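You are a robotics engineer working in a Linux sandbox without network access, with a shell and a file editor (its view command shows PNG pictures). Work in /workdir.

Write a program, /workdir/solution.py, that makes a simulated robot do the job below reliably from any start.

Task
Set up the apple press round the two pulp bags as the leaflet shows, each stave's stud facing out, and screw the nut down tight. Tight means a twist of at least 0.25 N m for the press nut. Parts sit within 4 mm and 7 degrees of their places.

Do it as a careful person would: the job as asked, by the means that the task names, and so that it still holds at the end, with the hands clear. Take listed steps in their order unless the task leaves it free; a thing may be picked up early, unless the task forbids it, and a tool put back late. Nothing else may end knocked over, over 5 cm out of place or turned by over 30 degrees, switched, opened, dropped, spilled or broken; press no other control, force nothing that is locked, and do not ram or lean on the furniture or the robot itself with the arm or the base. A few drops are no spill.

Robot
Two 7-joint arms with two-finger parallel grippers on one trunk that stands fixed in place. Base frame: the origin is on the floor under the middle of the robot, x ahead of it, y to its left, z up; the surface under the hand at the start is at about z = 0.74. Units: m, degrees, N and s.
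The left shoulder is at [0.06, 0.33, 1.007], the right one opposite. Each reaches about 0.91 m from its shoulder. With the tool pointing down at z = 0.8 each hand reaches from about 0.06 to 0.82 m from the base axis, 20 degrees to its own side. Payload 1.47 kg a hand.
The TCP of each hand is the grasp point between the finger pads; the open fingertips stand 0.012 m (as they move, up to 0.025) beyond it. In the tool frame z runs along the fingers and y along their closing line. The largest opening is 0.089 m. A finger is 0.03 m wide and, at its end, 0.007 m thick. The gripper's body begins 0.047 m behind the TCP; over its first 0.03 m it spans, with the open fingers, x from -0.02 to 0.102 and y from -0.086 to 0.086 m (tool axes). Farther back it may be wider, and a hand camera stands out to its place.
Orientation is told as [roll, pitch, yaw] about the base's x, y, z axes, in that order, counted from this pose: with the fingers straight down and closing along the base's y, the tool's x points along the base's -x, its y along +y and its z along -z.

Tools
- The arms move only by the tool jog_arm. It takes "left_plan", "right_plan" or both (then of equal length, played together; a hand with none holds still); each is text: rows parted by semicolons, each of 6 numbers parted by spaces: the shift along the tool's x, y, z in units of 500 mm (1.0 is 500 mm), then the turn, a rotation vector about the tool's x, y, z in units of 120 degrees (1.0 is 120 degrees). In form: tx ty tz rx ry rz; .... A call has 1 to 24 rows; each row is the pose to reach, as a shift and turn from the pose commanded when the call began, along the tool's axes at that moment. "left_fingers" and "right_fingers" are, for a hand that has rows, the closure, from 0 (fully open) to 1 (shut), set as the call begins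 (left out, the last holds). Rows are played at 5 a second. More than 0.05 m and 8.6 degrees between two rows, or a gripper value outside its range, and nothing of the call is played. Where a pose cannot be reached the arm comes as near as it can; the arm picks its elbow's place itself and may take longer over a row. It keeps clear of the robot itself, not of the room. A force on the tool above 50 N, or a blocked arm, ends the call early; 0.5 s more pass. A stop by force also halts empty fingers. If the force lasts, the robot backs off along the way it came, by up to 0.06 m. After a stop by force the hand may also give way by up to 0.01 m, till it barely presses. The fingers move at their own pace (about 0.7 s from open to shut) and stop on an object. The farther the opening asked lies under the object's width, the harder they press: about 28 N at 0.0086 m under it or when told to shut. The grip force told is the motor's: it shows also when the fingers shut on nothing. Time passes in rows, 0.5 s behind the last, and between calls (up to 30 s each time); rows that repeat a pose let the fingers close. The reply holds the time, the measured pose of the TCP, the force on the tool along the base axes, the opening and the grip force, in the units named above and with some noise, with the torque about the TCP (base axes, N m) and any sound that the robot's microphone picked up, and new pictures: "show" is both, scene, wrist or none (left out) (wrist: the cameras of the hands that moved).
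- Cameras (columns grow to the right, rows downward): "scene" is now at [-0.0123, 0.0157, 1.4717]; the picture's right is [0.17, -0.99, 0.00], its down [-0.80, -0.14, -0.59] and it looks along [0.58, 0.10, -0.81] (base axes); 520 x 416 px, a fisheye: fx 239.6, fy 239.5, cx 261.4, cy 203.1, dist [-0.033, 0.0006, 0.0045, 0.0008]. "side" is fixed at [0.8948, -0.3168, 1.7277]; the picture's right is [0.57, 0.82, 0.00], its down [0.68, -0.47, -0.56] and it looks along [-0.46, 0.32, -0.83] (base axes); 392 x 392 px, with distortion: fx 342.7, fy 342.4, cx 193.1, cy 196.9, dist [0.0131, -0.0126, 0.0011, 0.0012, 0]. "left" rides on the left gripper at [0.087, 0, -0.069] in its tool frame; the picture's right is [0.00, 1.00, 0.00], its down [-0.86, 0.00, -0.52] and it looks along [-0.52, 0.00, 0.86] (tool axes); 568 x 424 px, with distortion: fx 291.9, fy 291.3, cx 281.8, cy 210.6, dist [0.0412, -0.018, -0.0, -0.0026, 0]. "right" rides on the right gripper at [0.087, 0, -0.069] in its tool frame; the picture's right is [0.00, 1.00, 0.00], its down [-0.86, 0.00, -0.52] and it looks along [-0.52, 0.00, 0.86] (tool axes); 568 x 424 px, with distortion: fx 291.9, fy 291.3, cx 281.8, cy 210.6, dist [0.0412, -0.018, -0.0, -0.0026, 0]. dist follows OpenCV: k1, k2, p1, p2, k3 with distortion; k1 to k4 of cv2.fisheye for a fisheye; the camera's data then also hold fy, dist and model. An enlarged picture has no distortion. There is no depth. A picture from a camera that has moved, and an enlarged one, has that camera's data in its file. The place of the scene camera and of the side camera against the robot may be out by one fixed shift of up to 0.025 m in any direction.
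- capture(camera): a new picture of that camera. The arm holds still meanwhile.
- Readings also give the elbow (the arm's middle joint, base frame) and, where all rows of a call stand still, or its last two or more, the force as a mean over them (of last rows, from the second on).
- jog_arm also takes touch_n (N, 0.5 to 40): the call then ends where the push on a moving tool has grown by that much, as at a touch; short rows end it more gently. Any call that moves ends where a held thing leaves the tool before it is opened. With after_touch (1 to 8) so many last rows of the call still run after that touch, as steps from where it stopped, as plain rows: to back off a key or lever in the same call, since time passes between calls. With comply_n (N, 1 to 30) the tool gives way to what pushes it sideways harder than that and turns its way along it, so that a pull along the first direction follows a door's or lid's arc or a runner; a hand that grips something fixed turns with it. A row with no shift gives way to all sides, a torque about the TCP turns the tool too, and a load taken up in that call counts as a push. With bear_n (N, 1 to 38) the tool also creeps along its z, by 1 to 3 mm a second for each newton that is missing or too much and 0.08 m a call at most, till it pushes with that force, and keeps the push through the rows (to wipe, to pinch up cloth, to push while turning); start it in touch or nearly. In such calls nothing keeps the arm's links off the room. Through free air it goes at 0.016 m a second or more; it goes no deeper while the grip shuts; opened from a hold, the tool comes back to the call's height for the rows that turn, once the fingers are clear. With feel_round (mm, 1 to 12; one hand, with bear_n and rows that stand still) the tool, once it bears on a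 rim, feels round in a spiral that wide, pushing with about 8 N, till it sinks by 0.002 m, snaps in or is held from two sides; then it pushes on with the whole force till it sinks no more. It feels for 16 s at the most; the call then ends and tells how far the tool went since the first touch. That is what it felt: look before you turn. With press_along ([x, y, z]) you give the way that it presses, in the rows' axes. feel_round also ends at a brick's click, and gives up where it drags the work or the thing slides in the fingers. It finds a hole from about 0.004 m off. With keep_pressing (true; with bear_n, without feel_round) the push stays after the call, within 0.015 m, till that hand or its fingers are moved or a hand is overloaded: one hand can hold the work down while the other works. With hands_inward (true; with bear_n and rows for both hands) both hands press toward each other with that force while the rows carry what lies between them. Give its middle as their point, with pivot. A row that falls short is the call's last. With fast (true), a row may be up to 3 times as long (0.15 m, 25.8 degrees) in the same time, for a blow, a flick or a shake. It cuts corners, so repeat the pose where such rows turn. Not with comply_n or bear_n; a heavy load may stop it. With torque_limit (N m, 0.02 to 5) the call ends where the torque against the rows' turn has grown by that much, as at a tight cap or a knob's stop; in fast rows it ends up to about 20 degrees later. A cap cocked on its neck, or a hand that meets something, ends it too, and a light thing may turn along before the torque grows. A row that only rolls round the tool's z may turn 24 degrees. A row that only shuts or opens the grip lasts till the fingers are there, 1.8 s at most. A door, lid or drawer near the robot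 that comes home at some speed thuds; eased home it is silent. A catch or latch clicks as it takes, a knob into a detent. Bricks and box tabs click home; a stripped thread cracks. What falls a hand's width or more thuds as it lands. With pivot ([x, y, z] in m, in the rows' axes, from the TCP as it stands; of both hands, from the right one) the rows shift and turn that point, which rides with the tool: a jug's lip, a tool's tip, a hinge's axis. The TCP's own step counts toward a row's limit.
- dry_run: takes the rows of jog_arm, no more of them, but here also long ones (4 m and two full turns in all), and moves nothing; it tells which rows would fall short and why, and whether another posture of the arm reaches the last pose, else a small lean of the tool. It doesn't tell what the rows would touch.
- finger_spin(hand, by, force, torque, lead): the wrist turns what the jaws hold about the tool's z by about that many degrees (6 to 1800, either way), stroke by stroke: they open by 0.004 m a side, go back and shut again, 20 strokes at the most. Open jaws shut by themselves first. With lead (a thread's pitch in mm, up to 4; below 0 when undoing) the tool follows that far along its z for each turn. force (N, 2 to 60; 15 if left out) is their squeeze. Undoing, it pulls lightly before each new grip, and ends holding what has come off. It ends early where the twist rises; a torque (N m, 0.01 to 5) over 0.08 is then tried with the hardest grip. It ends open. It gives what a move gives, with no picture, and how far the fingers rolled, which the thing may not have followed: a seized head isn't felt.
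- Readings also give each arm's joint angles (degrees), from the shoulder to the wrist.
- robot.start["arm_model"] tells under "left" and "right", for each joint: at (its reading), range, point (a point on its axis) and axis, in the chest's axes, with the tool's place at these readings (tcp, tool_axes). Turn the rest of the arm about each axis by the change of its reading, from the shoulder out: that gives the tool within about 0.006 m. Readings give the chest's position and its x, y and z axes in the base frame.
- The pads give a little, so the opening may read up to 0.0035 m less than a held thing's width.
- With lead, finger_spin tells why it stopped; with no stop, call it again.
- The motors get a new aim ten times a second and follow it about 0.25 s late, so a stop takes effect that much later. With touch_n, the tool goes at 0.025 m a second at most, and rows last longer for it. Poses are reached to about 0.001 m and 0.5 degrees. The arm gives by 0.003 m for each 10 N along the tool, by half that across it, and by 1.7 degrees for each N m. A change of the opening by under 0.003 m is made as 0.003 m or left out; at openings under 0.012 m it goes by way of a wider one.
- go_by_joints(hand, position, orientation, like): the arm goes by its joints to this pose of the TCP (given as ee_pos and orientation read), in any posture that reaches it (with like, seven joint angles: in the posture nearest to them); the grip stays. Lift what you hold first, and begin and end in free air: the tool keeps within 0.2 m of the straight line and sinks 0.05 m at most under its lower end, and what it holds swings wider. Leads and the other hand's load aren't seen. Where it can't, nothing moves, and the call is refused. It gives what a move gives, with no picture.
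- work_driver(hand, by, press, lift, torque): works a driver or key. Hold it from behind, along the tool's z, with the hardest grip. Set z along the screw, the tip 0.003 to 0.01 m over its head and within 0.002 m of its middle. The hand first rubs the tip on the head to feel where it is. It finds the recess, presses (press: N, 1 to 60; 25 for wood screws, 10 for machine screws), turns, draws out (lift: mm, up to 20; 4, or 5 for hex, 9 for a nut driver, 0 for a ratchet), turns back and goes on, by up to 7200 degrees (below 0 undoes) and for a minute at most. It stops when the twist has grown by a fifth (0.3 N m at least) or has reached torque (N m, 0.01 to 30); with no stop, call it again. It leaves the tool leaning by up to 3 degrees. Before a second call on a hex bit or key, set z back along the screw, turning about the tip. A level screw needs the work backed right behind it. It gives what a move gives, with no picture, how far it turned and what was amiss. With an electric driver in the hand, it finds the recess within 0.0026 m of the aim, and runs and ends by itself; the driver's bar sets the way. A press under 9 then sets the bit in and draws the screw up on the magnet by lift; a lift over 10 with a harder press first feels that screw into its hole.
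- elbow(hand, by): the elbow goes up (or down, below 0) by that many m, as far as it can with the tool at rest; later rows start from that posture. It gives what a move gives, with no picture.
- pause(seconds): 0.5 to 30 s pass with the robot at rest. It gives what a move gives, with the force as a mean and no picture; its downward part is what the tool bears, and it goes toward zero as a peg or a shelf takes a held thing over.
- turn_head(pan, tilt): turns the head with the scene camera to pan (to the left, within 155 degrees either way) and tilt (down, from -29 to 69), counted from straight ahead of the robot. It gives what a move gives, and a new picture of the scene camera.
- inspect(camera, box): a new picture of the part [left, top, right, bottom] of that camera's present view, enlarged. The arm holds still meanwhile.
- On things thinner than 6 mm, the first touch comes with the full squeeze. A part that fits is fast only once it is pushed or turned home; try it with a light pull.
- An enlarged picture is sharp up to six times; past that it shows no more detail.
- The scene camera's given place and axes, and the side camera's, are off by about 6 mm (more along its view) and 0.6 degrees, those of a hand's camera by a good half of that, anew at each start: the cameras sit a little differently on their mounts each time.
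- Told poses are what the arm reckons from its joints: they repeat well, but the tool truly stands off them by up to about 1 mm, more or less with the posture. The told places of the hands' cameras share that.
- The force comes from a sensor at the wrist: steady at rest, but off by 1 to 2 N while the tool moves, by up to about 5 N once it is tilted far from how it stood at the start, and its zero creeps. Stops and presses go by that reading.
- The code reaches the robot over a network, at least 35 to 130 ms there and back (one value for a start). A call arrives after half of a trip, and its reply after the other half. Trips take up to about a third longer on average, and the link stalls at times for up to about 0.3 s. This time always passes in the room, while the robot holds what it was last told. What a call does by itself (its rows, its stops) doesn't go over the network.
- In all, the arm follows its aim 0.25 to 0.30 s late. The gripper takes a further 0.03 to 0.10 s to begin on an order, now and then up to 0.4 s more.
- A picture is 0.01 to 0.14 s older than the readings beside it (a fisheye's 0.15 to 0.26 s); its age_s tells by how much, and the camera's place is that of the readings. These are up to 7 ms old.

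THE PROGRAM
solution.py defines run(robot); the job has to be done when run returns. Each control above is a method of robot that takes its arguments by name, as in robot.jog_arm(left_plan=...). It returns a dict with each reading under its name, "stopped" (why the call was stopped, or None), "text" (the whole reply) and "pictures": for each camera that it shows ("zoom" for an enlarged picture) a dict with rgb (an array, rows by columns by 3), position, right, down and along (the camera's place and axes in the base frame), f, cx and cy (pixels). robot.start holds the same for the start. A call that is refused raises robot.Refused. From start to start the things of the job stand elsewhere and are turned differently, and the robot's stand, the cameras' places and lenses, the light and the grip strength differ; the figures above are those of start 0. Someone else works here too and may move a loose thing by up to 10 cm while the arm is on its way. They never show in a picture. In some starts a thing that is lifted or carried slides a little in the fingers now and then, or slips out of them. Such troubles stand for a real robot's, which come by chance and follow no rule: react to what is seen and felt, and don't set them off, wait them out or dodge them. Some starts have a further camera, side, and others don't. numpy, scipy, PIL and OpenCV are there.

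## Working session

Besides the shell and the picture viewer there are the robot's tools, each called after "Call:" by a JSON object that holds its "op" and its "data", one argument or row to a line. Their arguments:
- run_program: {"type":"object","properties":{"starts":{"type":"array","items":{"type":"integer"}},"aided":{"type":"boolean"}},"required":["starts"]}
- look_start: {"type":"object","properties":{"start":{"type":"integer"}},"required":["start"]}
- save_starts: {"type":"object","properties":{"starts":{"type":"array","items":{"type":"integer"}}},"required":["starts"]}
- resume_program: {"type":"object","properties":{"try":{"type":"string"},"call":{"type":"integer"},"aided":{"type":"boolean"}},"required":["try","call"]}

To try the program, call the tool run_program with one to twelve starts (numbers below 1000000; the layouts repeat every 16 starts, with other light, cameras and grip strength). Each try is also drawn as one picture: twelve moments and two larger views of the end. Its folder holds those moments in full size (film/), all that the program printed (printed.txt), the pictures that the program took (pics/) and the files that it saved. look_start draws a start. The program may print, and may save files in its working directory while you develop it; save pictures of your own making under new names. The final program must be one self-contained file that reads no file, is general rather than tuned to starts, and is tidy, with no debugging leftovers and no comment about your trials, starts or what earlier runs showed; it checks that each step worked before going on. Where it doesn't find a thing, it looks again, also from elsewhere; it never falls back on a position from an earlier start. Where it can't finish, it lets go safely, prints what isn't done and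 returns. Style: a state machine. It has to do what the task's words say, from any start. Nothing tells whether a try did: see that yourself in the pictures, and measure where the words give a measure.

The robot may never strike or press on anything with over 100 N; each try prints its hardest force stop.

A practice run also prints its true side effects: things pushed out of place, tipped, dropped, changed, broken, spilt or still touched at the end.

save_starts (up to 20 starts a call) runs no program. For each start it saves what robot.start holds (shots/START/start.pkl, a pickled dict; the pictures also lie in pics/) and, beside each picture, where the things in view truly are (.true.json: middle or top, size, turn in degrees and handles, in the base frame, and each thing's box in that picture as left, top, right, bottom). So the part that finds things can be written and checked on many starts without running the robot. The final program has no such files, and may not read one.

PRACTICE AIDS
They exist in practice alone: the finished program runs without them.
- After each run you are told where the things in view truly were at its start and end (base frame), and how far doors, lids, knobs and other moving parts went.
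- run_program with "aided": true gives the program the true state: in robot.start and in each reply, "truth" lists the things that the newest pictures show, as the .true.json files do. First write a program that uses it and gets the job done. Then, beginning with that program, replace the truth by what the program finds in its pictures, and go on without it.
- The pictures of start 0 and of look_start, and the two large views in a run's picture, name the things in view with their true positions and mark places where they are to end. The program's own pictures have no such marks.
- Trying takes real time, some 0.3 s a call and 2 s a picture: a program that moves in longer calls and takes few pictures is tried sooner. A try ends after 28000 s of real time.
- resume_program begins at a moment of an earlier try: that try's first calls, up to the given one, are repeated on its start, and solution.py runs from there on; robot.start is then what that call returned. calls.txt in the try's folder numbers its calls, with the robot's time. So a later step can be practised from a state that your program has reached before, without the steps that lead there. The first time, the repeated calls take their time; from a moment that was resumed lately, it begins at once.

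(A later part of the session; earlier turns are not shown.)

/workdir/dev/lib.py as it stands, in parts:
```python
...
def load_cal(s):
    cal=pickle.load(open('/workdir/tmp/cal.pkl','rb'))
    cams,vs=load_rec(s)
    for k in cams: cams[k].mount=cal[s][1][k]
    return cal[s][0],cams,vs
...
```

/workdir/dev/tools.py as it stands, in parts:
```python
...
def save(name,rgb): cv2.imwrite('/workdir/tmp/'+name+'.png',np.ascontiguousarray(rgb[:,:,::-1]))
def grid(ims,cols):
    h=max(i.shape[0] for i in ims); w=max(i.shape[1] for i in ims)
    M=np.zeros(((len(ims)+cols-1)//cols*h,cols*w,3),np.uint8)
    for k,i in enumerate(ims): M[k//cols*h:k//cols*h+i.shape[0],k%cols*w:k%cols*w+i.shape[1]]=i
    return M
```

```bash
cd /workdir && cat src/c_views.py src/e_arms.py
```

```text
# ---------------------------------------------------------------- pictures and edge fitting

class Camera:
    """A hand camera: where it sits on the tool, and how it shows colours."""

    def __init__(self, picture, tool):
        axes = np.column_stack([picture['right'], picture['down'], picture['along']])
        self.mount = inverse(tool) @ pose(Rotation.from_matrix(axes).as_matrix(), picture['position'])
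        self.f, self.centre = picture['f'], np.array([picture['cx'], picture['cy']])
        self.size = np.array(picture['rgb'].shape[1::-1])
        self.tints = np.eye(3)

    def aimed(self, eye, target, yaw, above=6):
        """Tool pose that shows the target a little above the picture's middle, turned by yaw."""
        along = unit(np.subtract(target, eye))
        return frame(eye, np.cross(along, turn(Z, yaw)[:3, 1]), along) @ turn(X, -above) @ inverse(self.mount)

    def window(self, tool, target, radius):
        """The part of the picture that holds a ball round the target."""
        x = place(inverse(tool @ self.mount), target)
        half = np.clip(radius / x[2] * self.f / self.size[1], 1 / 12, 1 / 2) * self.size
        middle = np.clip(x[:2] / x[2] * self.f + self.centre, half, self.size - half)
        return np.concatenate([middle - half, middle + half]).round().astype(int).tolist()


class View:
    """One picture without distortion, with the state of the hand that took it."""

    def __init__(self, picture, camera, tool, opening):
        self.camera, self.tool, self.opening = camera, tool, opening
        self.f, self.centre = picture['f'], np.array([picture['cx'], picture['cy']])
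        self.rgb = picture['rgb']
        self.size = np.array(self.rgb.shape[1::-1])
        if 'dist' in picture:
            given = np.array([[self.f, 0, self.centre[0]], [0, picture['fy'], self.centre[1]], [0, 0, 1]])
            square = given.copy()
            square[1, 1] = self.f
            maps = cv2.initUndistortRectifyMap(given, np.asarray(picture['dist']), None, square,
                                               tuple(map(int, self.size)), cv2.CV_32FC1)
            self.rgb = cv2.remap(self.rgb, *maps, cv2.INTER_CUBIC, borderMode=cv2.BORDER_REPLICATE)

    def smooth(self):
        return cv2.GaussianBlur(self.rgb.astype(np.float32), (0, 0), 0.6)

    @property
    def pose(self):
        return self.tool @ self.camera.mount

    def project(self, points):
        """Pixels and depths of points in the base frame."""
        q = place(inverse(self.pose), points)
        return q[..., :2] / np.maximum(q[..., 2:], 1e-3) * self.f + self.centre, q[..., 2]

    def shows(self, points, border=3, blockers=()):
        """Which points are in the picture, and not behind the own fingers or a blocker."""
        pixels, depth = self.project(points)
        seen = (depth > 0.02) & (pixels > border).all(-1) & (pixels < self.size - 1 - border).all(-1)
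        eye = self.pose[:3, 3]
        for solids, T in [(fingers(whole_mm(self.opening)), self.tool), *blockers]:
            rays, to_middle = unit(points - eye), place(T, solids.middle) - eye
            near = seen & (np.linalg.norm(np.cross(rays, to_middle), axis=-1) < solids.radius)
            if near.any():
                seen[near] = ~solids.hides(place(inverse(T), eye), place(inverse(T), points[near]))
        return seen


def sample(image, pixels):
    pixels = pixels.astype(np.float32)
    return cv2.remap(image, pixels[..., 0], pixels[..., 1], cv2.INTER_LINEAR,
                     borderMode=cv2.BORDER_REPLICATE)


def find_edges(view, pixels, along, reach):
    """For each pixel, the offset across `along` to the best edge within reach, and its contrast."""
    step = max(0.5, reach / 10)
    offsets = step * np.arange(-np.ceil(reach / step) - 2, np.ceil(reach / step) + 3)
    across = along[:, ::-1] * [-1, 1]
    line = pixels[:, None] + offsets[:, None] * across[:, None]
    colour = sum(sample(view.smooth, line + s * along[:, None]) for s in (-1.5, 0, 1.5)) / 3
    change = colour[:, 2:] - colour[:, :-2]
    grey = change.mean(2, keepdims=True)
    slope = np.sqrt(grey[..., 0] ** 2 + 3 * ((change - grey) ** 2).sum(2))
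    slope /= colour.mean((1, 2))[:, None] + 25
    before, peak, after = slope[:, :-2], slope[:, 1:-1], slope[:, 2:]
    offsets = offsets[2:-2]
    merit = np.sqrt(peak) * (peak >= before) * (peak > after) * np.exp(-0.8 * (offsets / reach) ** 2)
    i, k = np.arange(len(pixels)), merit.argmax(1)
    bend = np.minimum(before[i, k] - 2 * peak[i, k] + after[i, k], -1e-9)
    offset = offsets[k] + step * np.clip((before[i, k] - after[i, k]) / (2 * bend), -0.5, 0.5)
    return offset, peak[i, k] * (merit[i, k] > 0)


def visible_edges(shape, T, view, blockers):
    """Which of the shape's edge points a view should show."""
    eye = place(inverse(T), view.pose[:3, 3])
    sight = unit(eye - shape.points)
    one, other = (sight * shape.normals).sum(1), (sight * shape.others).sum(1)
    seen = (np.maximum(one, other) > 0.12) & (shape.sharp | (np.minimum(one, other) < 0))
    seen &= abs((sight * shape.tangents).sum(1)) < 0.93
    if seen.any():
        seen[seen] = ~shape.hides(eye, shape.points[seen])
        seen[seen] = view.shows(place(T, shape.points[seen]), 5, blockers)
    return seen


class Match:
    """How the edges in one view lie against a shape's edges, as weighted linear equations.

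    `rows @ x = gaps` asks for the twist x of the shape, in its own frame, that closes the gaps.
    """

    def __init__(self, shape, T, view, reach, seen):
        points, tangents = shape.points[seen], shape.tangents[seen]
        pixels, depth = view.project(place(T, points))
        along = unit(view.project(place(T, points + 0.1 * MM * tangents))[0] - pixels)
        pixel = np.median(depth) / view.f
        reach = max(reach, 1.5 * pixel)
        offset, contrast = find_edges(view, pixels, along, reach / pixel)
        across = along[:, ::-1] * [-1, 1]
        slant = (across * (pixels - view.centre)).sum(1) / view.f
        normal = np.column_stack([across, -slant]) @ (inverse(T) @ view.pose)[:3, :3].T
        self.rows = np.hstack([normal, np.cross(points, normal)])
        self.gaps = offset * depth / view.f
        clear = np.clip((contrast - 0.02) / 0.06, 0, 1)
        self.scale = max(0.5 * pixel, 0.3 * reach)
        self.trust = clear / (1.5 * pixel + 0.4 * MM) ** 2
        self.agreement = clear * np.exp(-0.5 * (self.gaps / (0.6 * pixel + 0.3 * MM)) ** 2)


def solve_matches(matches, maps, spread, towards):
    """Robust least squares for unknowns x with a prior; `maps` give each match's twist from x."""
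    rows = np.vstack([m.rows @ A for m, A in zip(matches, maps)])
    gaps, trust = (np.concatenate([getattr(m, k) for m in matches]) for k in ('gaps', 'trust'))
    scale = np.concatenate([np.full(len(m.gaps), m.scale) for m in matches])
    prior, x = spread ** -2.0, np.zeros(len(spread))
    for widen in (2.0, 1.4, 1.0, 1.0):
        weight = trust / (1 + ((rows @ x - gaps) / (widen * scale)) ** 2) ** 2
        information = rows.T @ (rows * weight[:, None]) + np.diag(prior)
        x = np.linalg.solve(information, rows.T @ (weight * gaps) + prior * towards)
    return x, np.sqrt(np.diag(np.linalg.inv(information)))


def spread(x, y, z, about_x, about_y, about_z):
    """How far a pose may be out along and about its own axes (millimetres, degrees)."""
    return np.concatenate([np.array([x, y, z]) * MM, np.radians([about_x, about_y, about_z])]) + 1e-6


class Fit:
    """A shape's pose fitted to the edges in some views.

    `quality` is the share of the edges due to be seen that were found, and `doubt` what is left
    of the spread. Each view may be shifted a little, as the arm that carries it stands off.
    """

    def __init__(self, shape, guess, views, allowed, reaches=(4, 2.5, 1.5, 1), blockers=(), play=0.5):
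        self.pose, self.quality, self.count, self.doubt = guess, 0.0, 0, allowed
        slips = np.zeros((len(views), 3))
        for k, reach in enumerate([*reaches, reaches[-1]]):
            if k in (0, len(reaches) - 1):
                seen = [visible_edges(shape, self.pose, view, blockers) for view in views]
            used = [i for i in range(len(views)) if seen[i].sum() > 3]
            if not used:
                return
            matches = [Match(shape, self.pose @ shift(slips[i]), views[i], reach * MM, seen[i]) for i in used]
            maps = np.tile(np.eye(6, 6 + slips.size), (len(used), 1, 1))
            for A, i in zip(maps, used):
                A[:3, 6 + 3 * i:9 + 3 * i] = np.eye(3)
            spreads = np.concatenate([allowed, np.full(slips.size, play * MM)])
            towards = np.concatenate([untwist(inverse(self.pose) @ guess), -slips.ravel()])
            x, doubt = solve_matches(matches, maps, spreads, towards)
            self.pose, self.doubt = self.pose @ twist(x[:6]), doubt[:6]
            slips += x[6:].reshape(-1, 3)
        agreement = np.concatenate([m.agreement for m in matches])
        self.quality, self.count = agreement.mean(), len(agreement)


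def adjoint(T):
    """Matrix that takes a twist in the frame T to the frame that T is given in."""
    A = np.kron(np.eye(2), T[:3, :3])
    A[:3, 3:] = np.cross(T[:3, 3], T[:3, :3].T).T
    return A


def calibrate(press, views):
    """Fits the mounts of the views' cameras and the press's pose together; gives pose and quality."""
    cameras = list(dict.fromkeys(view.camera for view in views))
    first_slip = 6 + 6 * len(cameras)
    spreads = np.concatenate([spread(10, 10, 0.3, 0.02, 0.02, 5),
                              np.tile(spread(4, 4, 4, 0.4, 0.4, 0.4), len(cameras)),
                              np.tile(spread(0.5, 0.5, 0.5, 0.05, 0.05, 0.05), len(views))])
    state, guess, told = np.zeros(len(spreads)), press, [camera.mount for camera in cameras]
    for reach in (6, 5, 4, 3, 2, 1.5, 1, 1):
        matches, maps = [], []
        for i, view in enumerate(views):
            mount, slip = 6 + 6 * cameras.index(view.camera), first_slip + 6 * i
            shown = press @ twist(state[slip:slip + 6])
            for shape, T, moves in ((PRESS, shown, (0, slip)), (FINGERTIPS, view.tool, ())):
                seen = visible_edges(shape, T, view, ())
                if seen.sum() > 3:
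                    matches.append(Match(shape, T, view, reach * MM, seen))
                    maps.append(np.zeros((6, len(state))))
                    maps[-1][:, mount:mount + 6] = -adjoint(inverse(T) @ view.pose)
                    for column in moves:
                        maps[-1][:, column:column + 6] = np.eye(6)
        state += solve_matches(matches, maps, spreads, -state)[0]
        press = guess @ twist(state[:6])
        for k, camera in enumerate(cameras):
            camera.mount = told[k] @ twist(state[6 + 6 * k:12 + 6 * k])
    return press, np.concatenate([m.agreement for m in matches]).mean()


# ---------------------------------------------------------------- the arms

DOWN = pose(np.diag([-1.0, 1.0, -1.0]))
DETOURS = sorted(itertools.product((0, -0.1, -0.2), (0, -0.12, 0.12), (0.05, 0.13, 0.22)), key=np.linalg.norm)


class Setback(Exception):
    """A step did not work out."""


class Chain:
    """An arm's kinematics, worked out for many postures at once (radians)."""

    STIFFNESS = np.array([0.1, 0.1, 1, 0, 0.3, 0, 0.05])

    def __init__(self, start, side):
        model = start['arm_model'][side]
        chest = pose(np.transpose(start['chest axes']), start['chest position'])
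        self.tool = chest @ pose(np.transpose(model['tool_axes']), model['tcp'])
        self.at, (self.low, self.high) = np.radians(model['at']), np.radians(model['range']).T
        self.points = np.vstack([place(chest, model['point']), self.tool[:3, 3]])
        self.axes = unit(np.array(model['axis']) @ chest[:3, :3].T)
        self.crosses = np.array([np.cross(np.eye(3), axis) for axis in self.axes])

    def forward(self, q):
        """The tool's poses, and a point on each joint's axis with that axis."""
        angle = (q - self.at)[..., None, None]
        turns = np.eye(3) + np.sin(angle) * self.crosses + (1 - np.cos(angle)) * (self.crosses @ self.crosses)
        tools = np.tile(shift(self.points[0]), (len(q), 1, 1))
        points, axes = np.empty((2, len(q), 7, 3))
        R, p = tools[:, :3, :3], tools[:, :3, 3]
        for j in range(7):
            points[:, j], axes[:, j] = p, R @ self.axes[j]
            R = R @ turns[:, j]
            p = p + R @ (self.points[j + 1] - self.points[j])
        tools[:, :3, :3], tools[:, :3, 3] = R @ self.tool[:3, :3], p
        return tools, points, axes

    def crowding(self, q):
        """How far each joint is inside the margin at its range's ends, with its sign."""
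        return np.maximum(0, q - self.high + 0.45) - np.maximum(0, self.low + 0.45 - q)

    def strain(self, q):
        return (self.STIFFNESS * q ** 2 + 20 * self.crowding(q) ** 2).sum(-1)

    def solve(self, goals, q, steps=30):
        """Easy postures near q that reach the goals, and whether they do."""
        for step in range(steps):
            tools, points, axes = self.forward(q)
            spin = Rotation.from_matrix(goals[:, :3, :3] @ tools[:, :3, :3].transpose(0, 2, 1)).as_rotvec()
            miss = np.hstack([goals[:, :3, 3] - tools[:, :3, 3], 0.3 * spin])
            rates = np.concatenate([np.cross(axes, tools[:, None, :3, 3] - points), 0.3 * axes], 2)
            late = step >= steps - 6
            ease = (0 if late else -0.3) * (self.STIFFNESS * q + 5 * self.crowding(q))
            square = rates.transpose(0, 2, 1) @ rates + (1e-5 if late else 1e-3) * np.eye(6)
            wanted = miss - np.einsum('nj,njk->nk', ease, rates)
            change = ease + (rates @ np.linalg.solve(square, wanted[..., None]))[..., 0]
            q = q + change / np.maximum(1, abs(change).max(1, keepdims=True) / 0.4)
            q = np.clip(q, self.low + 0.05, self.high - 0.05)
        span = np.linalg.norm(points[:, 5] - points[:, 1], axis=1)
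        return q, (np.linalg.norm(miss, axis=1) < MM) & (span < 0.635)

    def postures(self, goals, near):
        """For each goal the best posture and its cost, which is infinite where it is out of reach."""
        goals = np.array(goals).reshape(-1, 4, 4)
        wrist = goals[:, :3, 3] - 0.2 * goals[:, :3, 2] - self.points[0]
        seeds = np.tile([[0, 0, 0, 1.7, 0, 1.4, roll] for roll in (-2.0, 0, 2.0)] + [near], (len(goals), 1, 1))
        seeds[:, :3, 0] = self.axes[0, 2] * np.arctan2(wrist[:, 1:2], wrist[:, :1])
        q, reached = self.solve(np.repeat(goals, 4, 0), seeds.reshape(-1, 7))
        cost = np.where(reached, self.strain(q) + 0.15 * abs(q - near).max(1), np.inf).reshape(-1, 4)
        return q.reshape(-1, 4, 7)[np.arange(len(goals)), cost.argmin(1)], cost.min(1)

    def bones(self, q):
        """Points along the middle of the arm from the shoulder to the wrist."""
        points = self.forward(q)[1][:, [1, 3, 4, 6]]
        share = np.linspace(0, 1, 6)[:, None, None, None]
        return np.concatenate(points[:, :-1] * (1 - share) + points[:, 1:] * share, axis=1)


def line(start, goal, step=0.04, angle=7.5):
    """Poses in even steps on the straight way to the goal."""
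    x = untwist(inverse(start) @ goal)
    count = int(max(np.linalg.norm(x[:3]) / step, np.degrees(np.linalg.norm(x[3:])) / angle)) + 1
    return [start @ twist(x * k / count) for k in range(1, count + 1)]


def paced(poses, step=0.045, angle=8.0):
    """Rows along a path that start and end gently."""
    lengths = [max(d / step, a / angle) for d, a in map(apart, poses, poses[1:])]
    marks = np.concatenate([[0], np.cumsum(lengths)])
    rows, done, pace = [], 0.0, 0.0
    while done < marks[-1] - 1e-9:
        pace = min(1.0, pace + 0.4, max(0.08, 0.6 * (marks[-1] - done)))
        done = min(done + pace, marks[-1])
        k = min(np.searchsorted(marks, done) - 1, len(lengths) - 1)
        rows.append(poses[k] @ twist(untwist(inverse(poses[k]) @ poses[k + 1]) * (done - marks[k]) / lengths[k]))
    return rows + [poses[-1]]


def raised(T, by):
    return shift(0, 0, by) @ T


class Arm:
    """One arm with its gripper and camera. It plans its ways round what the bench knows of."""

    def __init__(self, robot, side, bench):
        self.robot, self.side, self.bench = robot, side, bench
        self.sign = 1 if side == 'left' else -1
        self.other = self.held = self.hold = None
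        self.read(robot.start)
        self.chain, self.camera = Chain(robot.start, side), Camera(robot.start['pictures'][side], self.tool)
        self.home = self.camera.aimed((0.36, self.sign * 0.50, 1.16), (0.43, self.sign * 0.45, TABLE), 180)

    def read(self, reply):
        def reading(name):
            return np.array(reply[f'{self.side}_{name}'], float)
        axes = Rotation.from_euler('xyz', reading('orientation'), degrees=True).as_matrix()
        self.tool = pose(axes, reading('ee_pos')) @ DOWN
        self.joints = np.radians(reading('joint angles'))
        self.opening, self.squeeze = float(reading('opening')), float(reading('gripper_force'))
        self.force, self.moment = reading('contact_force'), reading('moment')
        if self.held:
            self.held.pose = self.tool @ self.hold

    def call(self, control, **arguments):
        try:
            reply = getattr(self.robot, control)(**arguments)
        except self.robot.Refused as refusal:
            raise Setback(f'{control} was refused: {refusal}') from refusal
        self.read(reply)
        self.other.read(reply)
        return reply

    def play(self, rows, opening=None, **options):
        """Plays poses as rows; tells why they were stopped, if they were."""
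        if opening is not None:
            options[f'{self.side}_fingers'] = float(np.clip(1 - opening / FULL_OPENING, 0, 1))
        base = self.tool
        for first in range(0, len(rows), 24):
            steps = [untwist(inverse(base) @ row) / np.repeat([0.5, np.radians(120)], 3)
                     for row in rows[first:first + 24]]
            options[f'{self.side}_plan'] = ';'.join(' '.join(f'{v:.6f}' for v in step) for step in steps)
            stopped = self.call('jog_arm', **options)['stopped']
            if stopped:
                return stopped
            base = rows[first + len(steps) - 1]
        return None

    def move(self, *goals, speed=0.2, **options):
        """Moves on straight lines through the goals, in free air."""
        stopped = self.play(paced([self.tool, *goals], speed / 5), **options)
        if stopped or apart(self.tool, goals[-1])[0] > 6 * MM:
            raise Setback(f'the {self.side} arm did not get there ({stopped})')

    def settle(self, goal):
        """Takes out what a move has left of the way to its goal."""
        for _ in range(3):
            distance, angle = apart(self.tool, goal)
            if distance < 0.25 * MM and angle < 0.2:
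                break
            self.move(goal, speed=0.1)

    def feel(self, goal, force, step=5 * MM, **options):
        """Moves slowly towards the goal; tells whether it touched something on the way."""
        return bool(self.play(line(self.tool, goal, step, 2), touch_n=force, **options))

    def fingers(self, opening):
        self.play([self.tool], opening)

    def picture(self, target=None, radius=None):
        """A picture of everything in sight, or an enlarged one of a ball round the target."""
        if target is None:
            taken = self.robot.capture(camera=self.side)['pictures'][self.side]
        else:
            window = self.camera.window(self.tool, target, radius)
            taken = self.robot.inspect(camera=self.side, box=window)['pictures']['zoom']
        return View(taken, self.camera, self.tool, self.opening)

    def bodies(self):
        return [(gripper(whole_mm(self.opening)), self.tool)]

    def room(self, tool, within, opening=None, spare=(), laden=True):
        """The least room round the gripper and its load at a pose, up to `within`."""
        things = self.bench.bodies(*spare, self.held) + self.other.bodies()
        moving = [(gripper(whole_mm(self.opening if opening is None else opening)), tool)]
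        if self.held and laden:
            moving.append((self.held.shape, tool @ self.hold))
        for solids, T in moving:
            within = gap(solids, T, things, min(within, place(T, solids.corners)[:, 2].min() - TABLE))
        return within

    def arm_is_free(self, postures):
        """Whether the links keep off the other arm and the leaflet in these postures."""
        bones = self.chain.bones(postures).reshape(-1, 3)
        others = self.other.chain.bones(self.other.joints[None])[0]
        if np.linalg.norm(bones[:, None] - others, axis=2).min() < 0.15:
            return False
        return all(solids.nearest(place(inverse(T), bones), 0.08) >= 0.08 for solids, T in self.bench.bodies())

    def is_clear(self, path, margin):
        """Whether a path keeps the margin, or as much of it as the room at its ends allows."""
        ends = [(T[:3, 3], self.room(T, margin)) for T in (path[0], path[-1])]
        for k in sorted(range(len(path)), key=lambda k: (k % 4, k)):
            need = min(room - MM + 0.2 * np.linalg.norm(path[k][:3, 3] - at) for at, room in ends)
            if self.room(path[k], margin) < min(need, margin):
                return False
        return True

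    def way_out(self, T, posture):
        """The nearest pose with room all round that a straight line leads to, and its posture."""
        outward = unit((T[:3, 3] - self.bench.press.pose[:3, 3]) * [1, 1, 0])
        for distance in np.arange(0, 0.2, 0.02):
            for way in (Z, -T[:3, 2], unit(Z + outward), unit(Z + 4 * outward))[:4 if distance else 1]:
                out = shift(way * distance) @ T
                if self.room(out, 0.03) >= 0.03 and self.is_clear([T, *line(T, out, 0.008)], 0.003):
                    postures, reached = self.chain.solve(out[None], posture[None], 6)
                    if reached[0]:
                        return out, postures[0]
        return None

    def can_swing(self, first, last):
        postures = np.linspace(first, last, int(abs(last - first).max() / 0.06) + 2)
        path = self.chain.forward(postures)[0]
        return (path[:, 2, 3].min() > path[[0, -1], 2, 3].min() - 0.045
                and self.arm_is_free(postures) and self.is_clear(path, 0.028))

    def route(self, goal, posture):
        """Legs to the goal: a pose each, with a posture where the arm is to go by its joints."""
        start = self.tool
        if self.room(goal, MM) < MM or not self.arm_is_free(posture[None]):
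            return None
        if abs(posture - self.joints).max() < 0.6 and apart(start, goal)[0] < 0.15:
            if self.is_clear([start, *line(start, goal, 0.01)], 0.012):
                return [(goal, None)]
        leave, arrive = self.way_out(start, self.joints), self.way_out(goal, posture)
        if not leave or not arrive:
            return None
        (up, first), (over, last) = leave, arrive
        if self.can_swing(first, last):
            return [(up, None), arrive, (goal, None)]
        halfway = np.linspace(first, last, 5)[[2, 1, 3]]
        vias = np.array([shift(by) @ T for by in DETOURS for T in self.chain.forward(halfway)[0]])
        postures, reached = self.chain.solve(vias, np.tile(halfway, (len(DETOURS), 1)), 10)
        for via, between in zip(vias[reached], postures[reached]):
            if self.room(via, 0.04) >= 0.04 and self.can_swing(first, between) and self.can_swing(between, last):
                return [(up, None), (via, between), arrive, (goal, None)]
        return None

    def swing(self, goal, posture):
        angles = Rotation.from_matrix((goal @ DOWN)[:3, :3]).as_euler('xyz', degrees=True)
        stopped = self.call('go_by_joints', hand=self.side, position=goal[:3, 3].tolist(),
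                            orientation=angles.tolist(), like=np.degrees(posture).tolist())['stopped']
        if stopped:
            raise Setback(f'the {self.side} arm was stopped ({stopped})')

    def travel(self, goals):
        """Goes to the easiest of the goals that it can get to, and returns its index."""
        postures, costs = self.chain.postures(goals, self.joints)
        for k in np.argsort(costs)[:min(6, np.isfinite(costs).sum())]:
            legs = self.route(goals[k], postures[k])
            if legs:
                for goal, posture in legs:
                    if posture is not None:
                        self.swing(goal, posture)
                    elif apart(self.tool, goal) > (2 * MM, 0) or apart(self.tool, goal)[1] > 1:
                        self.move(goal)
                return k
        raise Setback(f'the {self.side} arm has no clear way')
```

```bash
cd /workdir && cat dev/lib.py dev/build.py dev/mont.py exp/common.py exp/e3.py tmp/cal.py tmp/lab.py tmp/t1.py
```

```text
import glob, sys, pickle, json, time
sys.path.insert(0,'/workdir/dev')
for f in sorted(glob.glob('/workdir/src/[a-y]_*.py')): exec(compile(open(f).read(),f,'exec'))
from tools import save, grid, load
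R0=np.diag([-1.,1,-1])
def tool_of(r,side): return pose(Rotation.from_euler('xyz',r[side+'_orientation'],degrees=True).as_matrix()@R0,r[side+'_ee_pos'])
NOM=pose(np.array([[0,1,0],[-0.8556,0,-0.5176],[-0.5176,0,0.8556]]).T,[0.087,0,-0.069])
def told_of(p): return pose(Rotation.from_matrix(np.column_stack([p['right'],p['down'],p['along']])).as_matrix(),p['position'])
def load_rec(s):
    rec=pickle.load(open(glob.glob(f'/workdir/runs/00[67]_start{s}/rec.pkl')[0],'rb'))
    cams={}; vs=[]
    for r in rec:
        T=told_of(r['pic'])@inverse(NOM)
        if r['side'] not in cams: cams[r['side']]=Camera(r['pic'],T)
        v=View(r['pic'],cams[r['side']],T,0.0889); v.side=r['side']; v.tag=r['tag']; vs.append(v)
    return cams,vs
def truth(s):
    th={}
    for f in glob.glob(f'/workdir/shots/{s%16}/pics/*.true.json'):
        for t in json.load(open(f))['things']: th[(t['name'],tuple(t['centre']))]=t
    return list(th.values())
def draw(im,view,shape,T,col=(0,255,255),scale=1,blockers=(),r=1.0):
    ok=visible_edges(shape,T,view,blockers)
    for p in view.project(place(T,shape.points[ok]))[0]:
        p=(p+.5)*scale-.5
        cv2.circle(im,(int(p[0]*16),int(p[1]*16)),int(16*r),col,-1,cv2.LINE_AA,4)
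    return im
def load_cal(s):
    cal=pickle.load(open('/workdir/tmp/cal.pkl','rb'))
    cams,vs=load_rec(s)
    for k in cams: cams[k].mount=cal[s][1][k]
    return cal[s][0],cams,vs
def onz(v,uv,z):
    d=v.pose[:3,:3]@np.r_[(np.array(uv,float)-v.centre)/v.f,1]; e=v.pose[:3,3]
    return e+d*(z-e[2])/d[2]
def tri(vs,uvs):
    M=np.zeros((3,3));b=np.zeros(3)
    for v,uv in zip(vs,uvs):
        d=unit(v.pose[:3,:3]@np.r_[(np.array(uv,float)-v.centre)/v.f,1]);Q=np.eye(3)-np.outer(d,d);M+=Q;b+=Q@v.pose[:3,3]
    P=np.linalg.solve(M,b); return P,np.array([np.linalg.norm(v.project(P)[0]-uv) for v,uv in zip(vs,uvs)])
def crop(v,P,half,scale):
    u=v.project(np.array(P))[0].round().astype(int)
    M=np.array([[scale,0,(half-u[0]+.5)*scale-.5],[0,scale,(half-u[1]+.5)*scale-.5]],float)
    return cv2.warpAffine(v.rgb,M,(2*half*scale,2*half*scale),flags=cv2.INTER_CUBIC),M
def cropdraw(v,P,half,scale,items,r=1.0):
    im,M=crop(v,P,half,scale)
    for shape,T in items:
        ok=visible_edges(shape,T,v,())
        for p in v.project(place(T,shape.points[ok]))[0]:
            p=M@np.r_[p,1]; cv2.circle(im,(int(p[0]*16),int(p[1]*16)),int(16*r),(0,255,255),-1,cv2.LINE_AA,4)
    return im
def edges_of(*pieces): return joined(*[hull_edges(p) for p in pieces])
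def pfit(build,p0,Ts,viewsets,names=None,reaches=(4,3,2,1.5,1,1),step=3.0,allowed=None,prior=5.0,blockers=None):
    """build(p)->(pieces,edges); poses Ts (one per view set) and parameters fitted together"""
    p=np.array(p0,float); Ts=list(Ts); n=len(p)
    allowed=spread(5,5,.01,.001,.001,5) if allowed is None else allowed
    for reach in reaches:
        pcs,ed=build(p); sh=Shape(pcs,ed,step)
        cnt=[len(spaced(a,b,step)) for a,b,_,_ in ed]
        def pts(q): return np.vstack([a+(np.arange(c)[:,None]+.5)/c*(b-a) for (a,b,_,_),c in zip(build(q)[1],cnt)])*MM
        D=np.stack([(pts(p+0.01*e)-sh.points)/0.01 for e in np.eye(n)],-1)
        ms=[];maps=[]
        for k,(T,vs) in enumerate(zip(Ts,viewsets)):
            for v in vs:
                seen=visible_edges(sh,T,v,blockers[k] if blockers else ())
                if seen.sum()<4: continue
                m=Match(sh,T,v,reach*MM,seen)
                rows=np.zeros((len(m.gaps),n+6*len(Ts)))
                rows[:,:n]=np.einsum('ni,nij->nj',m.rows[:,:3],D[seen]); rows[:,n+6*k:n+6*k+6]=m.rows
                m.rows=rows; ms.append(m); maps.append(np.eye(rows.shape[1]))
        x,d=solve_matches(ms,maps,np.r_[np.full(n,prior),np.tile(allowed,len(Ts))],np.zeros(n+6*len(Ts)))
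        p+=x[:n]; Ts=[T@twist(x[n+6*k:n+6*k+6]) for k,T in enumerate(Ts)]
    print(dict(zip(names or range(n),p.round(2).tolist())),'doubt',d[:n].round(2),'q %.2f'%np.concatenate([m.agreement for m in ms]).mean())
    return p,Ts,Shape(*build(p),step)
def ortho(vs,x0,x1,y0,y1,res,z=0.74,mode='median'):
    xs=np.arange(x1,x0,-res); ys=np.arange(y1,y0,-res)
    G=np.stack(np.broadcast_arrays(xs[:,None],ys[None,:],z),-1)
    out=[]
    for v in vs:
        u,d=v.project(G); im=sample(v.rgb.astype(np.float32),u)
        ok=(u>1).all(-1)&(u<v.size-2).all(-1)&(d>0)
        if v.tag=='survey': ok&=(u[...,1]<265)
        im[~ok]=np.nan; out.append(im)
    import warnings
    with warnings.catch_warnings():
        warnings.simplefilter('ignore'); return np.nan_to_num(np.nanmedian(out,0)).astype(np.uint8)
"""build.py [extra.py]: joins src parts (and an experiment) into solution.py; 'final' strips DEV lines"""
import sys,glob,re
final='final' in sys.argv
extra=[a for a in sys.argv[1:] if a.endswith('.py')]
parts=sorted(glob.glob('/workdir/src/[a-y]_*.py'))+(extra or ['/workdir/src/z_run.py'])
s=''.join(open(f).read() for f in parts)
if final: s=''.join(l for l in s.splitlines(True) if not l.rstrip().endswith('# DEV'))
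compile(s,'solution.py','exec')
open('/workdir/solution.py','w').write(s); print(len(s.splitlines()),'lines')
import cv2,sys,glob
sys.path.insert(0,'/workdir/dev')
from tools import *
fs=sys.argv[2:]; cols=int(sys.argv[1])
M=grid([cv2.imread(f)[:,:,::-1] for f in fs],cols)
if M.shape[1]>1750: M=cv2.resize(M,None,fx=1750/M.shape[1],fy=1750/M.shape[1],interpolation=cv2.INTER_AREA)
save('a',M)

import pickle,time
np.set_printoptions(precision=4,suppress=True,linewidth=200)
class Part:
    def __init__(s,name,shape,T): s.name,s.shape,s.pose=name,shape,T
class Bench:
    def __init__(s): s.parts=[]
    def bodies(s,*spare): return [(p.shape,p.pose) for p in s.parts if p not in spare]
def show(tag,*a): print(tag,*[np.round(x,4) if isinstance(x,(np.ndarray,float)) else x for x in a])
def mm(T): x=untwist(T); return np.r_[x[:3]*1000,np.degrees(x[3:])].round(2)
def setup(robot):
    b=Bench(); L=Arm(robot,'left',b); R=Arm(robot,'right',b); L.other,R.other=R,L
    press=Part('press',PRESS,on_table(.485,.05,0)); b.parts+=[press,Part('leaflet',LEAFLET,on_table(.675,-.005,5)),Part('rack',RACK,on_table(.54,.33,0))]
    b.press=press
    return b,L,R,press
NOM=pose(np.array([[0,1,0],[-0.8556,0,-0.5176],[-0.5176,0,0.8556]]).T,[0.087,0,-0.069])
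def cal0(L,R):
    for a,x in ((L,[0.1,-3.25,6.27,-0.13,0.09,0.24]),(R,[-0.65,2.3,-2.4,-0.12,0.14,-0.18])):
        a.camera.mount=NOM@twist(np.r_[np.array(x[:3])*MM,np.radians(x[3:])])
def draw(view,items):
    im=view.rgb.copy()
    for shape,T in items:
        ok=visible_edges(shape,T,view,())
        for p in view.project(place(T,shape.points[ok]))[0]: cv2.circle(im,(int(p[0]*16),int(p[1]*16)),16,(0,255,255),-1,cv2.LINE_AA,4)
    return im
N=[0]
def dump(views,items):
    for v in views:
        N[0]+=1; cv2.imwrite('d%02d.png'%N[0],draw(v,items)[:,:,::-1])
def lying(x,y,yaw,z=0.7475):
    a=turn(Z,yaw)[:3,:3]
    return frame((x,y,z),a[:,0],a[:,1])
def tip_pose(point,y,z,width): return frame(point,y,z)@shift(0,0,-fingertip(width))
def stave_cycle(b,A,B,press,guess,k):
    st=Part('stave',STAVE,guess); b.parts.append(st); c=guess[:3,3]
    vs=[]
    A.travel([A.camera.aimed(c+[-.07,0,.25],c,180)]); vs.append(A.picture(c,.075))
    A.travel([A.camera.aimed(c+[.07,0,.25],c,180)]); vs.append(A.picture(c,.075))
    f=Fit(STAVE,guess,vs,spread(5,8,8,10,10,5),(6,4,2.5,1.5,1)); S=f.pose
    if S[2,0]>0: S=S@turn(Z,180)
    if S[2,2]<0: S=S@turn(X,180)
    st.pose=S; show('stave',S[:3,3],S[:3,2],S[:3,0],f.quality,f.count,f.doubt*1000); dump(vs,[(STAVE,S)])
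    Gs=[tip_pose((6.5*MM,0,-10*MM),sy*Y,X,.03) for sy in (1,-1)]
    Gs=[G@shift(0,0,min(0,A.room(S@G,.01,.03,[st])-1.5*MM)) for G in Gs]
    G=Gs[A.travel([S@G@shift(0,0,-.05) for G in Gs])]
    A.move(S@G@shift(0,0,-.015),opening=.039); show('t',A.feel(S@G,8),mm(inverse(S@G)@A.tool),A.force)
    A.fingers(.02); show('grip',A.opening,A.squeeze,A.force)
    A.held,A.hold=st,inverse(A.tool)@S; G=inverse(A.hold)
    A.move(raised(A.tool,.06)); show('lift',A.opening,A.squeeze,A.force)
    seat=press.pose@turn(Z,SOCKET_ANGLES[k])@shift(SOCKET_RADIUS,0,PRESS_FLOOR+STAVE_HALF)
    Hs=[tip_pose((0,0,.036),sx*X,turn(X,t)[:3,:3]@-Z,.01) for sx in (1,-1) for t in (27,-27)]
    cs=B.chain.postures([raised(seat,.02)@H for H in Hs],B.joints)[1]; show('seat costs',cs)
    spots=[shift(.40,press.pose[1,3]+B.sign*.1,.98)@turn(Z,B.sign*az)@turn(Y,e)@turn(Z,r) for az in (60,90,120) for e in (0,25,50,75) for r in range(0,360,30)]
    t=time.time()
    ca=A.chain.postures([T@G for T in spots],A.joints)[1]
    cb=B.chain.postures([T@H for T in spots for H in Hs],B.joints)[1].reshape(-1,4)
    tot=ca[:,None]+cb+cs; i,j=np.unravel_index(tot.argmin(),tot.shape); T,H=spots[i],Hs[j]
    show('hand-over',i//48,i//12%4,i%12,j,ca[i],cb[i,j],time.time()-t,(T@G)[:3,2],(T@H)[:3,2],gap(gripper(30),T@G,[(gripper(24),T@H)],.05))
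    A.travel([T@G]); B.travel([T@H@shift(0,0,-.06)])
    vs=[A.picture(T[:3,3],.07),B.picture(T[:3,3],.07)]
    f=Fit(STAVE,st.pose,vs,spread(3,1,4,1,5,1),blockers=A.bodies()); show('in A',mm(inverse(st.pose)@f.pose),f.quality,f.count,f.doubt*1000); dump(vs,[(STAVE,f.pose)])
    A.hold=inverse(A.tool)@f.pose; g=f.pose@H
    B.move(g@shift(0,0,-.03),opening=.024); show('t',B.feel(g,6),mm(inverse(g)@B.tool),B.force,A.force)
    B.fingers(0); show('grip',B.opening,B.squeeze,B.force,A.force)
    S=st.pose; A.held=None; B.held,B.hold=st,inverse(B.tool)@S
    A.fingers(.05); A.move(A.tool@shift(0,0,-.06)); show('free',B.opening,B.force)
    vs=[A.picture(T[:3,3],.07),B.picture(T[:3,3],.07)]
    f=Fit(STAVE,st.pose,vs,spread(1,3,3,4,1,1),blockers=B.bodies()); show('in B',mm(inverse(st.pose)@f.pose),f.quality,f.count,f.doubt*1000); dump(vs,[(STAVE,f.pose)])
    B.hold=inverse(B.tool)@f.pose
    A.travel([A.home])
    g=raised(seat,.024)@inverse(B.hold); B.travel([g]); B.settle(g)
    v=B.picture(raised(seat,-.02)[:3,3],.06)
    f=Fit(STAVE,st.pose,[v],spread(1,1,1,2,1,1),(2,1.5,1,1),blockers=B.bodies()); show('hover',mm(inverse(st.pose)@f.pose),f.quality,f.count,f.doubt*1000)
    p=Fit(PRESS,press.pose,[v],spread(2,2,1,.01,.01,1),(2,1.5,1,1),blockers=b.bodies(press)); show('press',mm(inverse(press.pose)@p.pose),p.quality,p.count); dump([v],[(STAVE,f.pose),(PRESS,p.pose)])
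    g=raised(seat,-.004)@inverse(B.hold); show('t',B.feel(g,5,3*MM),mm(inverse(seat)@st.pose),B.force,B.moment)
    B.call('pause',seconds=.5); show('rest',mm(inverse(seat)@st.pose),B.force,B.moment)
    B.held=None; B.fingers(.02); B.move(raised(B.tool,.04))
    v=B.picture(seat[:3,3],.08); f=Fit(STAVE,seat,[v],spread(1,1,3,2,3,1),blockers=b.bodies(st)); show('seated',mm(inverse(seat)@f.pose),f.quality,f.count); dump([v],[(STAVE,f.pose)])

def bag(b,A,press,part,sg,grip):
    S=part.pose; seat=press.pose@turn(Z,90*sg)@shift(0,0,PRESS_FLOOR)
    Gs=[tip_pose((.030,o*.024,.056),sy*X,turn(X,o*-10)[:3,:3]@-Z,.038) for o in (1,-1) for sy in (1,-1)]
    show('room',[A.room(seat@G,.03,.046,[part]) for G in Gs])
    c=A.chain.postures([S@G for G in Gs],A.joints)[1]+A.chain.postures([seat@G for G in Gs],A.joints)[1]; G=Gs[c.argmin()]
    A.travel([raised(S@G,.06)]); v=A.picture(place(S,[.03,0,.06]),.07)
    f=Fit(BAG,S,[v],spread(3,3,.3,.1,.1,3),blockers=b.bodies(part)); show('bag',mm(inverse(S)@f.pose),f.quality); dump([v],[(BAG,f.pose)])
    S=part.pose=f.pose
    A.move(raised(S@G,.035),opening=.05); show('t',A.feel(S@G,6),A.force)
    A.fingers(grip); show('grip',A.opening,A.squeeze,A.force)
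    A.held,A.hold=part,inverse(A.tool)@S
    A.move(raised(A.tool,.06)); A.call('pause',seconds=.5); show('lift',A.opening,A.squeeze,A.force,A.moment)
    g=raised(seat,.025)@inverse(A.hold); A.travel([g]); A.settle(g)
    v=A.picture(place(part.pose,[.03,0,.04]),.08)
    f=Fit(BAG,part.pose,[v],spread(3,3,2,4,2,4),blockers=b.bodies(part)); show('in hand',mm(inverse(part.pose)@f.pose),f.quality,f.doubt*1000); dump([v],[(BAG,f.pose)])
    A.hold=inverse(A.tool)@f.pose
    A.move(raised(seat,.022)@inverse(A.hold))
    show('t',A.feel(raised(seat,-.005)@inverse(A.hold),5),mm(inverse(seat)@part.pose),A.force)
    A.held=None; A.fingers(.046); A.move(raised(A.tool,.04))
    v=A.picture(place(seat,[.03,0,.05]),.08); f=Fit(BAG,seat,[v],spread(3,3,3,1,1,4),blockers=b.bodies(part)); show('seated',mm(inverse(seat)@f.pose),f.quality); dump([v],[(BAG,f.pose)])
    part.pose=f.pose
def run(robot):
    b,L,R,press=setup(robot); cal0(L,R)
    bags=[Part('bag',BAG,on_table(x,y,w,.004)@shift(-.0305,0,0)) for x,y,w in ((.353,.3,92),(.356,.218,-88))]; b.parts+=bags
    for a in (R,L): a.travel([a.home])
    bag(b,L,press,bags[0],1,.033); bag(b,L,press,bags[1],-1,.0)
    L.fingers(.089); L.travel([L.home])
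    stave_cycle(b,R,L,press,lying(.597,-.288,174),0)
    L.travel([L.home])
    stave_cycle(b,L,R,press,lying(.501,.514,130),9)
import sys; sys.path.insert(0,'/workdir/dev')
from lib import *
import re
out={}
for s in range(16,32):
    cams,vs=load_rec(s)
    txt=open(glob.glob(f'/workdir/runs/00[67]_start{s}/printed.txt')[0]).read()
    C=[float(x) for x in [l for l in txt.split('\n') if l.startswith('[')][0].strip('[]').split()]
    pv=[v for v in vs if v.tag=='press']
    t=time.time()
    fits=[Fit(PRESS,on_table(C[0],C[1],y),pv,spread(10,10,.1,.01,.01,10),(10,6,4,2),play=4) for y in (-12,0,12)]
    f=max(fits,key=lambda f:f.quality)
    P,q=calibrate(f.pose,pv)
    print(s,(P[:3,3]*1000).round(1),round(heading(P),1),'q %.2f %.2f'%(f.quality,q),*[np.r_[untwist(inverse(NOM)@c.mount)[:3]*1000,np.degrees(untwist(inverse(NOM)@c.mount)[3:])].round(2) for c in cams.values()],'%.1fs'%(time.time()-t))
    out[s]=(P,{k:c.mount for k,c in cams.items()})
pickle.dump(out,open('/workdir/tmp/cal.pkl','wb'))
import sys; sys.path.insert(0,'/workdir/dev')
from lib import *
out={}
for s in range(16,32):
    P,cams,vs=load_cal(s); sv=[v for v in vs if v.tag=='survey']
    parts=[('press',PRESS,P)]
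    for t in truth(s):
        c=np.array(t['centre']); n=t['name']
        if n=='pulp bag': G=[on_table(c[0],c[1],t['yaw'],.004)@shift(-.0305,0,0)]; sh=BAG; al=spread(2,2,.1,.01,.01,2)
        elif n=='half plate': G=[on_table(c[0],c[1],t['yaw'])@shift(-.0315,0,0)]; sh=PLATE; al=spread(2,2,.1,.01,.01,2)
        elif n=='press hoop': G=[on_table(c[0],c[1],t['yaw']+w) for w in (0,90)]; sh=HOOP; al=spread(2,2,.1,.01,.01,2)
        elif n=='bridge block': G=[on_table(c[0],c[1],t['yaw']+w) for w in (0,90)]; sh=BRIDGE; al=spread(2,2,.1,.01,.01,2)
        else:
            sh=STAVE; al=spread(2,2,2,8,2,2)
            G=[shift(c)@turn(Z,t['yaw'])@turn(X,sg*t['tilt'])@turn(Z,r)@shift(-.003,0,0) for sg in (1,-1) for r in (90,-90)]
        fs=[Fit(sh,g,sv,al,(2.5,2,1.5)) for g in G]; k=int(np.argmax([f.quality-20*apart(f.pose,g)[0] for f,g in zip(fs,G)])); f=fs[k]
        if n!='stave' and t['tilt']>1 or f.quality<.75 and n!='pulp bag' or n=='stave' and t['tilt'] not in (85,90,95): print(s,n,c,t['yaw'],t['tilt'],k,'q %.2f'%f.quality,f.count,np.round(apart(f.pose,G[k]),4))
        parts.append((n,sh,f.pose))
    out[s]=[(n,T) for n,_,T in parts]
pickle.dump(out,open('tmp/lab.pkl','wb'))
import sys; sys.path.insert(0,'/workdir/dev')
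from lib import *
import lib
far=Solids([box(0,1,0,1,-300,-299)])
lib.fingers=lambda m: far
def build(p):
    yi,tp,xf,yo,to,xn=p; ed=[]
    for s in (1,-1):
        m=np.array([1,s,1.])
        ed+=[(np.array([-xf,yi,-22])*m,np.array([-xf,yi,tp-4])*m,-Y*s,-X),
             (np.array([-xf+4,yi,tp])*m,np.array([xf-4,yi,tp])*m,-Y*s,Z),
             (np.array([xn,yi+2.5,to])*m,np.array([xn,yo-1,to])*m,X,Z),
             (np.array([xn,yo,-2])*m,np.array([xn,yo,to-3])*m,X,Y*s)]
    return [box(0,1,0,1,-300,-299)],ed
Ts=[];VS=[]
class TV(View):
    def __init__(s,v): s.__dict__.update(v.__dict__); s.tool=np.eye(4)
for s in range(16,32):
    P,cams,vs=load_cal(s)
    for side in cams:
        Ts.append(np.eye(4)); VS.append([TV(v) for v in vs if v.tag=='survey' and v.side==side])
p,Ts2,sh=pfit(build,[44.45,12,15,51.2,12,15],Ts,VS,['yi','tp','xf','yo','to','xn'],(2.5,2,1.5,1,.7,.7),step=1.5,allowed=spread(1,1,1,.001,.001,.001),prior=np.float64(3))
D=np.array([untwist(T)[:3]*1000 for T in Ts2]); print(D.mean(0),D.std(0)); print(D.round(1).tolist())
save('a',grid([cropdraw(VS[k][3],[0,sg*.047,0],70,6,[(sh,Ts2[k])],1.5) for k in (0,17) for sg in (-1,1)],2))
```

View /workdir/start0/pics/000_side.png

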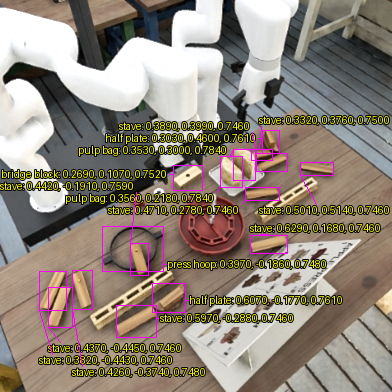

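```bash
cd /workdir && cat dev/tools.py | head -50 && cat > tmp/v1.py <<'EOF'
import sys; sys.path.insert(0,'/workdir/dev')
from lib import *
s=int(sys.argv[1])
P,cams,vs=load_cal(s)
sv=[v for v in vs if v.tag=='survey']
print([v.side for v in sv])
save('a',grid([v.rgb for v in sv][:9],3))
EOF
python3 tmp/v1.py 28
```

```text
import numpy as np, cv2, json, glob, os, pickle
from scipy.spatial.transform import Rotation as Rot
np.set_printoptions(precision=4,suppress=True,linewidth=200)
def load(png):
    d=json.load(open(png[:-4]+'.json'))
    d={k:(np.array(v) if isinstance(v,list) else v) for k,v in d.items()}
    d['rgb']=cv2.imread(png)[:,:,::-1].copy(); return d
class V:
    def __init__(s,pic,delta=np.zeros(6)):
        s.pic=pic; s.f=pic['f']; s.cx=pic['cx']; s.cy=pic['cy']; s.rgb=pic['rgb']
        if pic.get('model')=='radial':
            K=np.array([[s.f,0,s.cx],[0,pic['fy'],s.cy],[0,0,1]]);K2=K.copy();K2[1,1]=s.f
            s.rgb=cv2.undistort(s.rgb,K,pic['dist'],None,K2)
        s.set(delta)
    def set(s,delta):
        A=Rot.from_matrix(np.array([s.pic['right'],s.pic['down'],s.pic['along']]).T).as_matrix()
        s.pos=s.pic['position']+A@delta[:3]; s.A=A@Rot.from_rotvec(delta[3:]).as_matrix()
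    def proj(s,P):
        q=(np.asarray(P)-s.pos)@s.A
        return q[...,:2]/q[...,2:]*s.f+[s.cx,s.cy]
    def ray(s,uv):
        uv=np.asarray(uv,float); d=np.concatenate([(uv-[s.cx,s.cy])/s.f,np.ones(uv.shape[:-1]+(1,))],-1)@s.A.T
        return d/np.linalg.norm(d,axis=-1,keepdims=True)
    def onz(s,uv,z):
        d=s.ray(uv); return s.pos+d*((z-s.pos[2])/d[...,2:])
    def ortho(s,c,yaw,z,half,res):
        n=int(2*half/res); g=(np.arange(n)-n/2+.5)*res
        X,Y=np.meshgrid(g,-g); a=np.radians(yaw)
        P=np.stack([c[0]+X*np.cos(a)-Y*np.sin(a),c[1]+X*np.sin(a)+Y*np.cos(a),0*X+z],-1)
        uv=s.proj(P).astype(np.float32)
        return cv2.remap(s.rgb,uv[...,0],uv[...,1],cv2.INTER_LINEAR)
def tri(vs,uvs):
    M=np.zeros((3,3));b=np.zeros(3)
    for v,uv in zip(vs,uvs):
        d=v.ray(uv);Q=np.eye(3)-np.outer(d,d);M+=Q;b+=Q@v.pos
    P=np.linalg.solve(M,b); return P,np.array([np.linalg.norm(v.proj(P)-uv) for v,uv in zip(vs,uvs)])
def save(name,rgb): cv2.imwrite('/workdir/tmp/'+name+'.png',np.ascontiguousarray(rgb[:,:,::-1]))
def grid(ims,cols):
    h=max(i.shape[0] for i in ims); w=max(i.shape[1] for i in ims)
    M=np.zeros(((len(ims)+cols-1)//cols*h,cols*w,3),np.uint8)
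    for k,i in enumerate(ims): M[k//cols*h:k//cols*h+i.shape[0],k%cols*w:k%cols*w+i.shape[1]]=i
    return M
['right', 'right', 'right', 'right', 'right', 'left', 'left', 'left', 'left', 'left']
```

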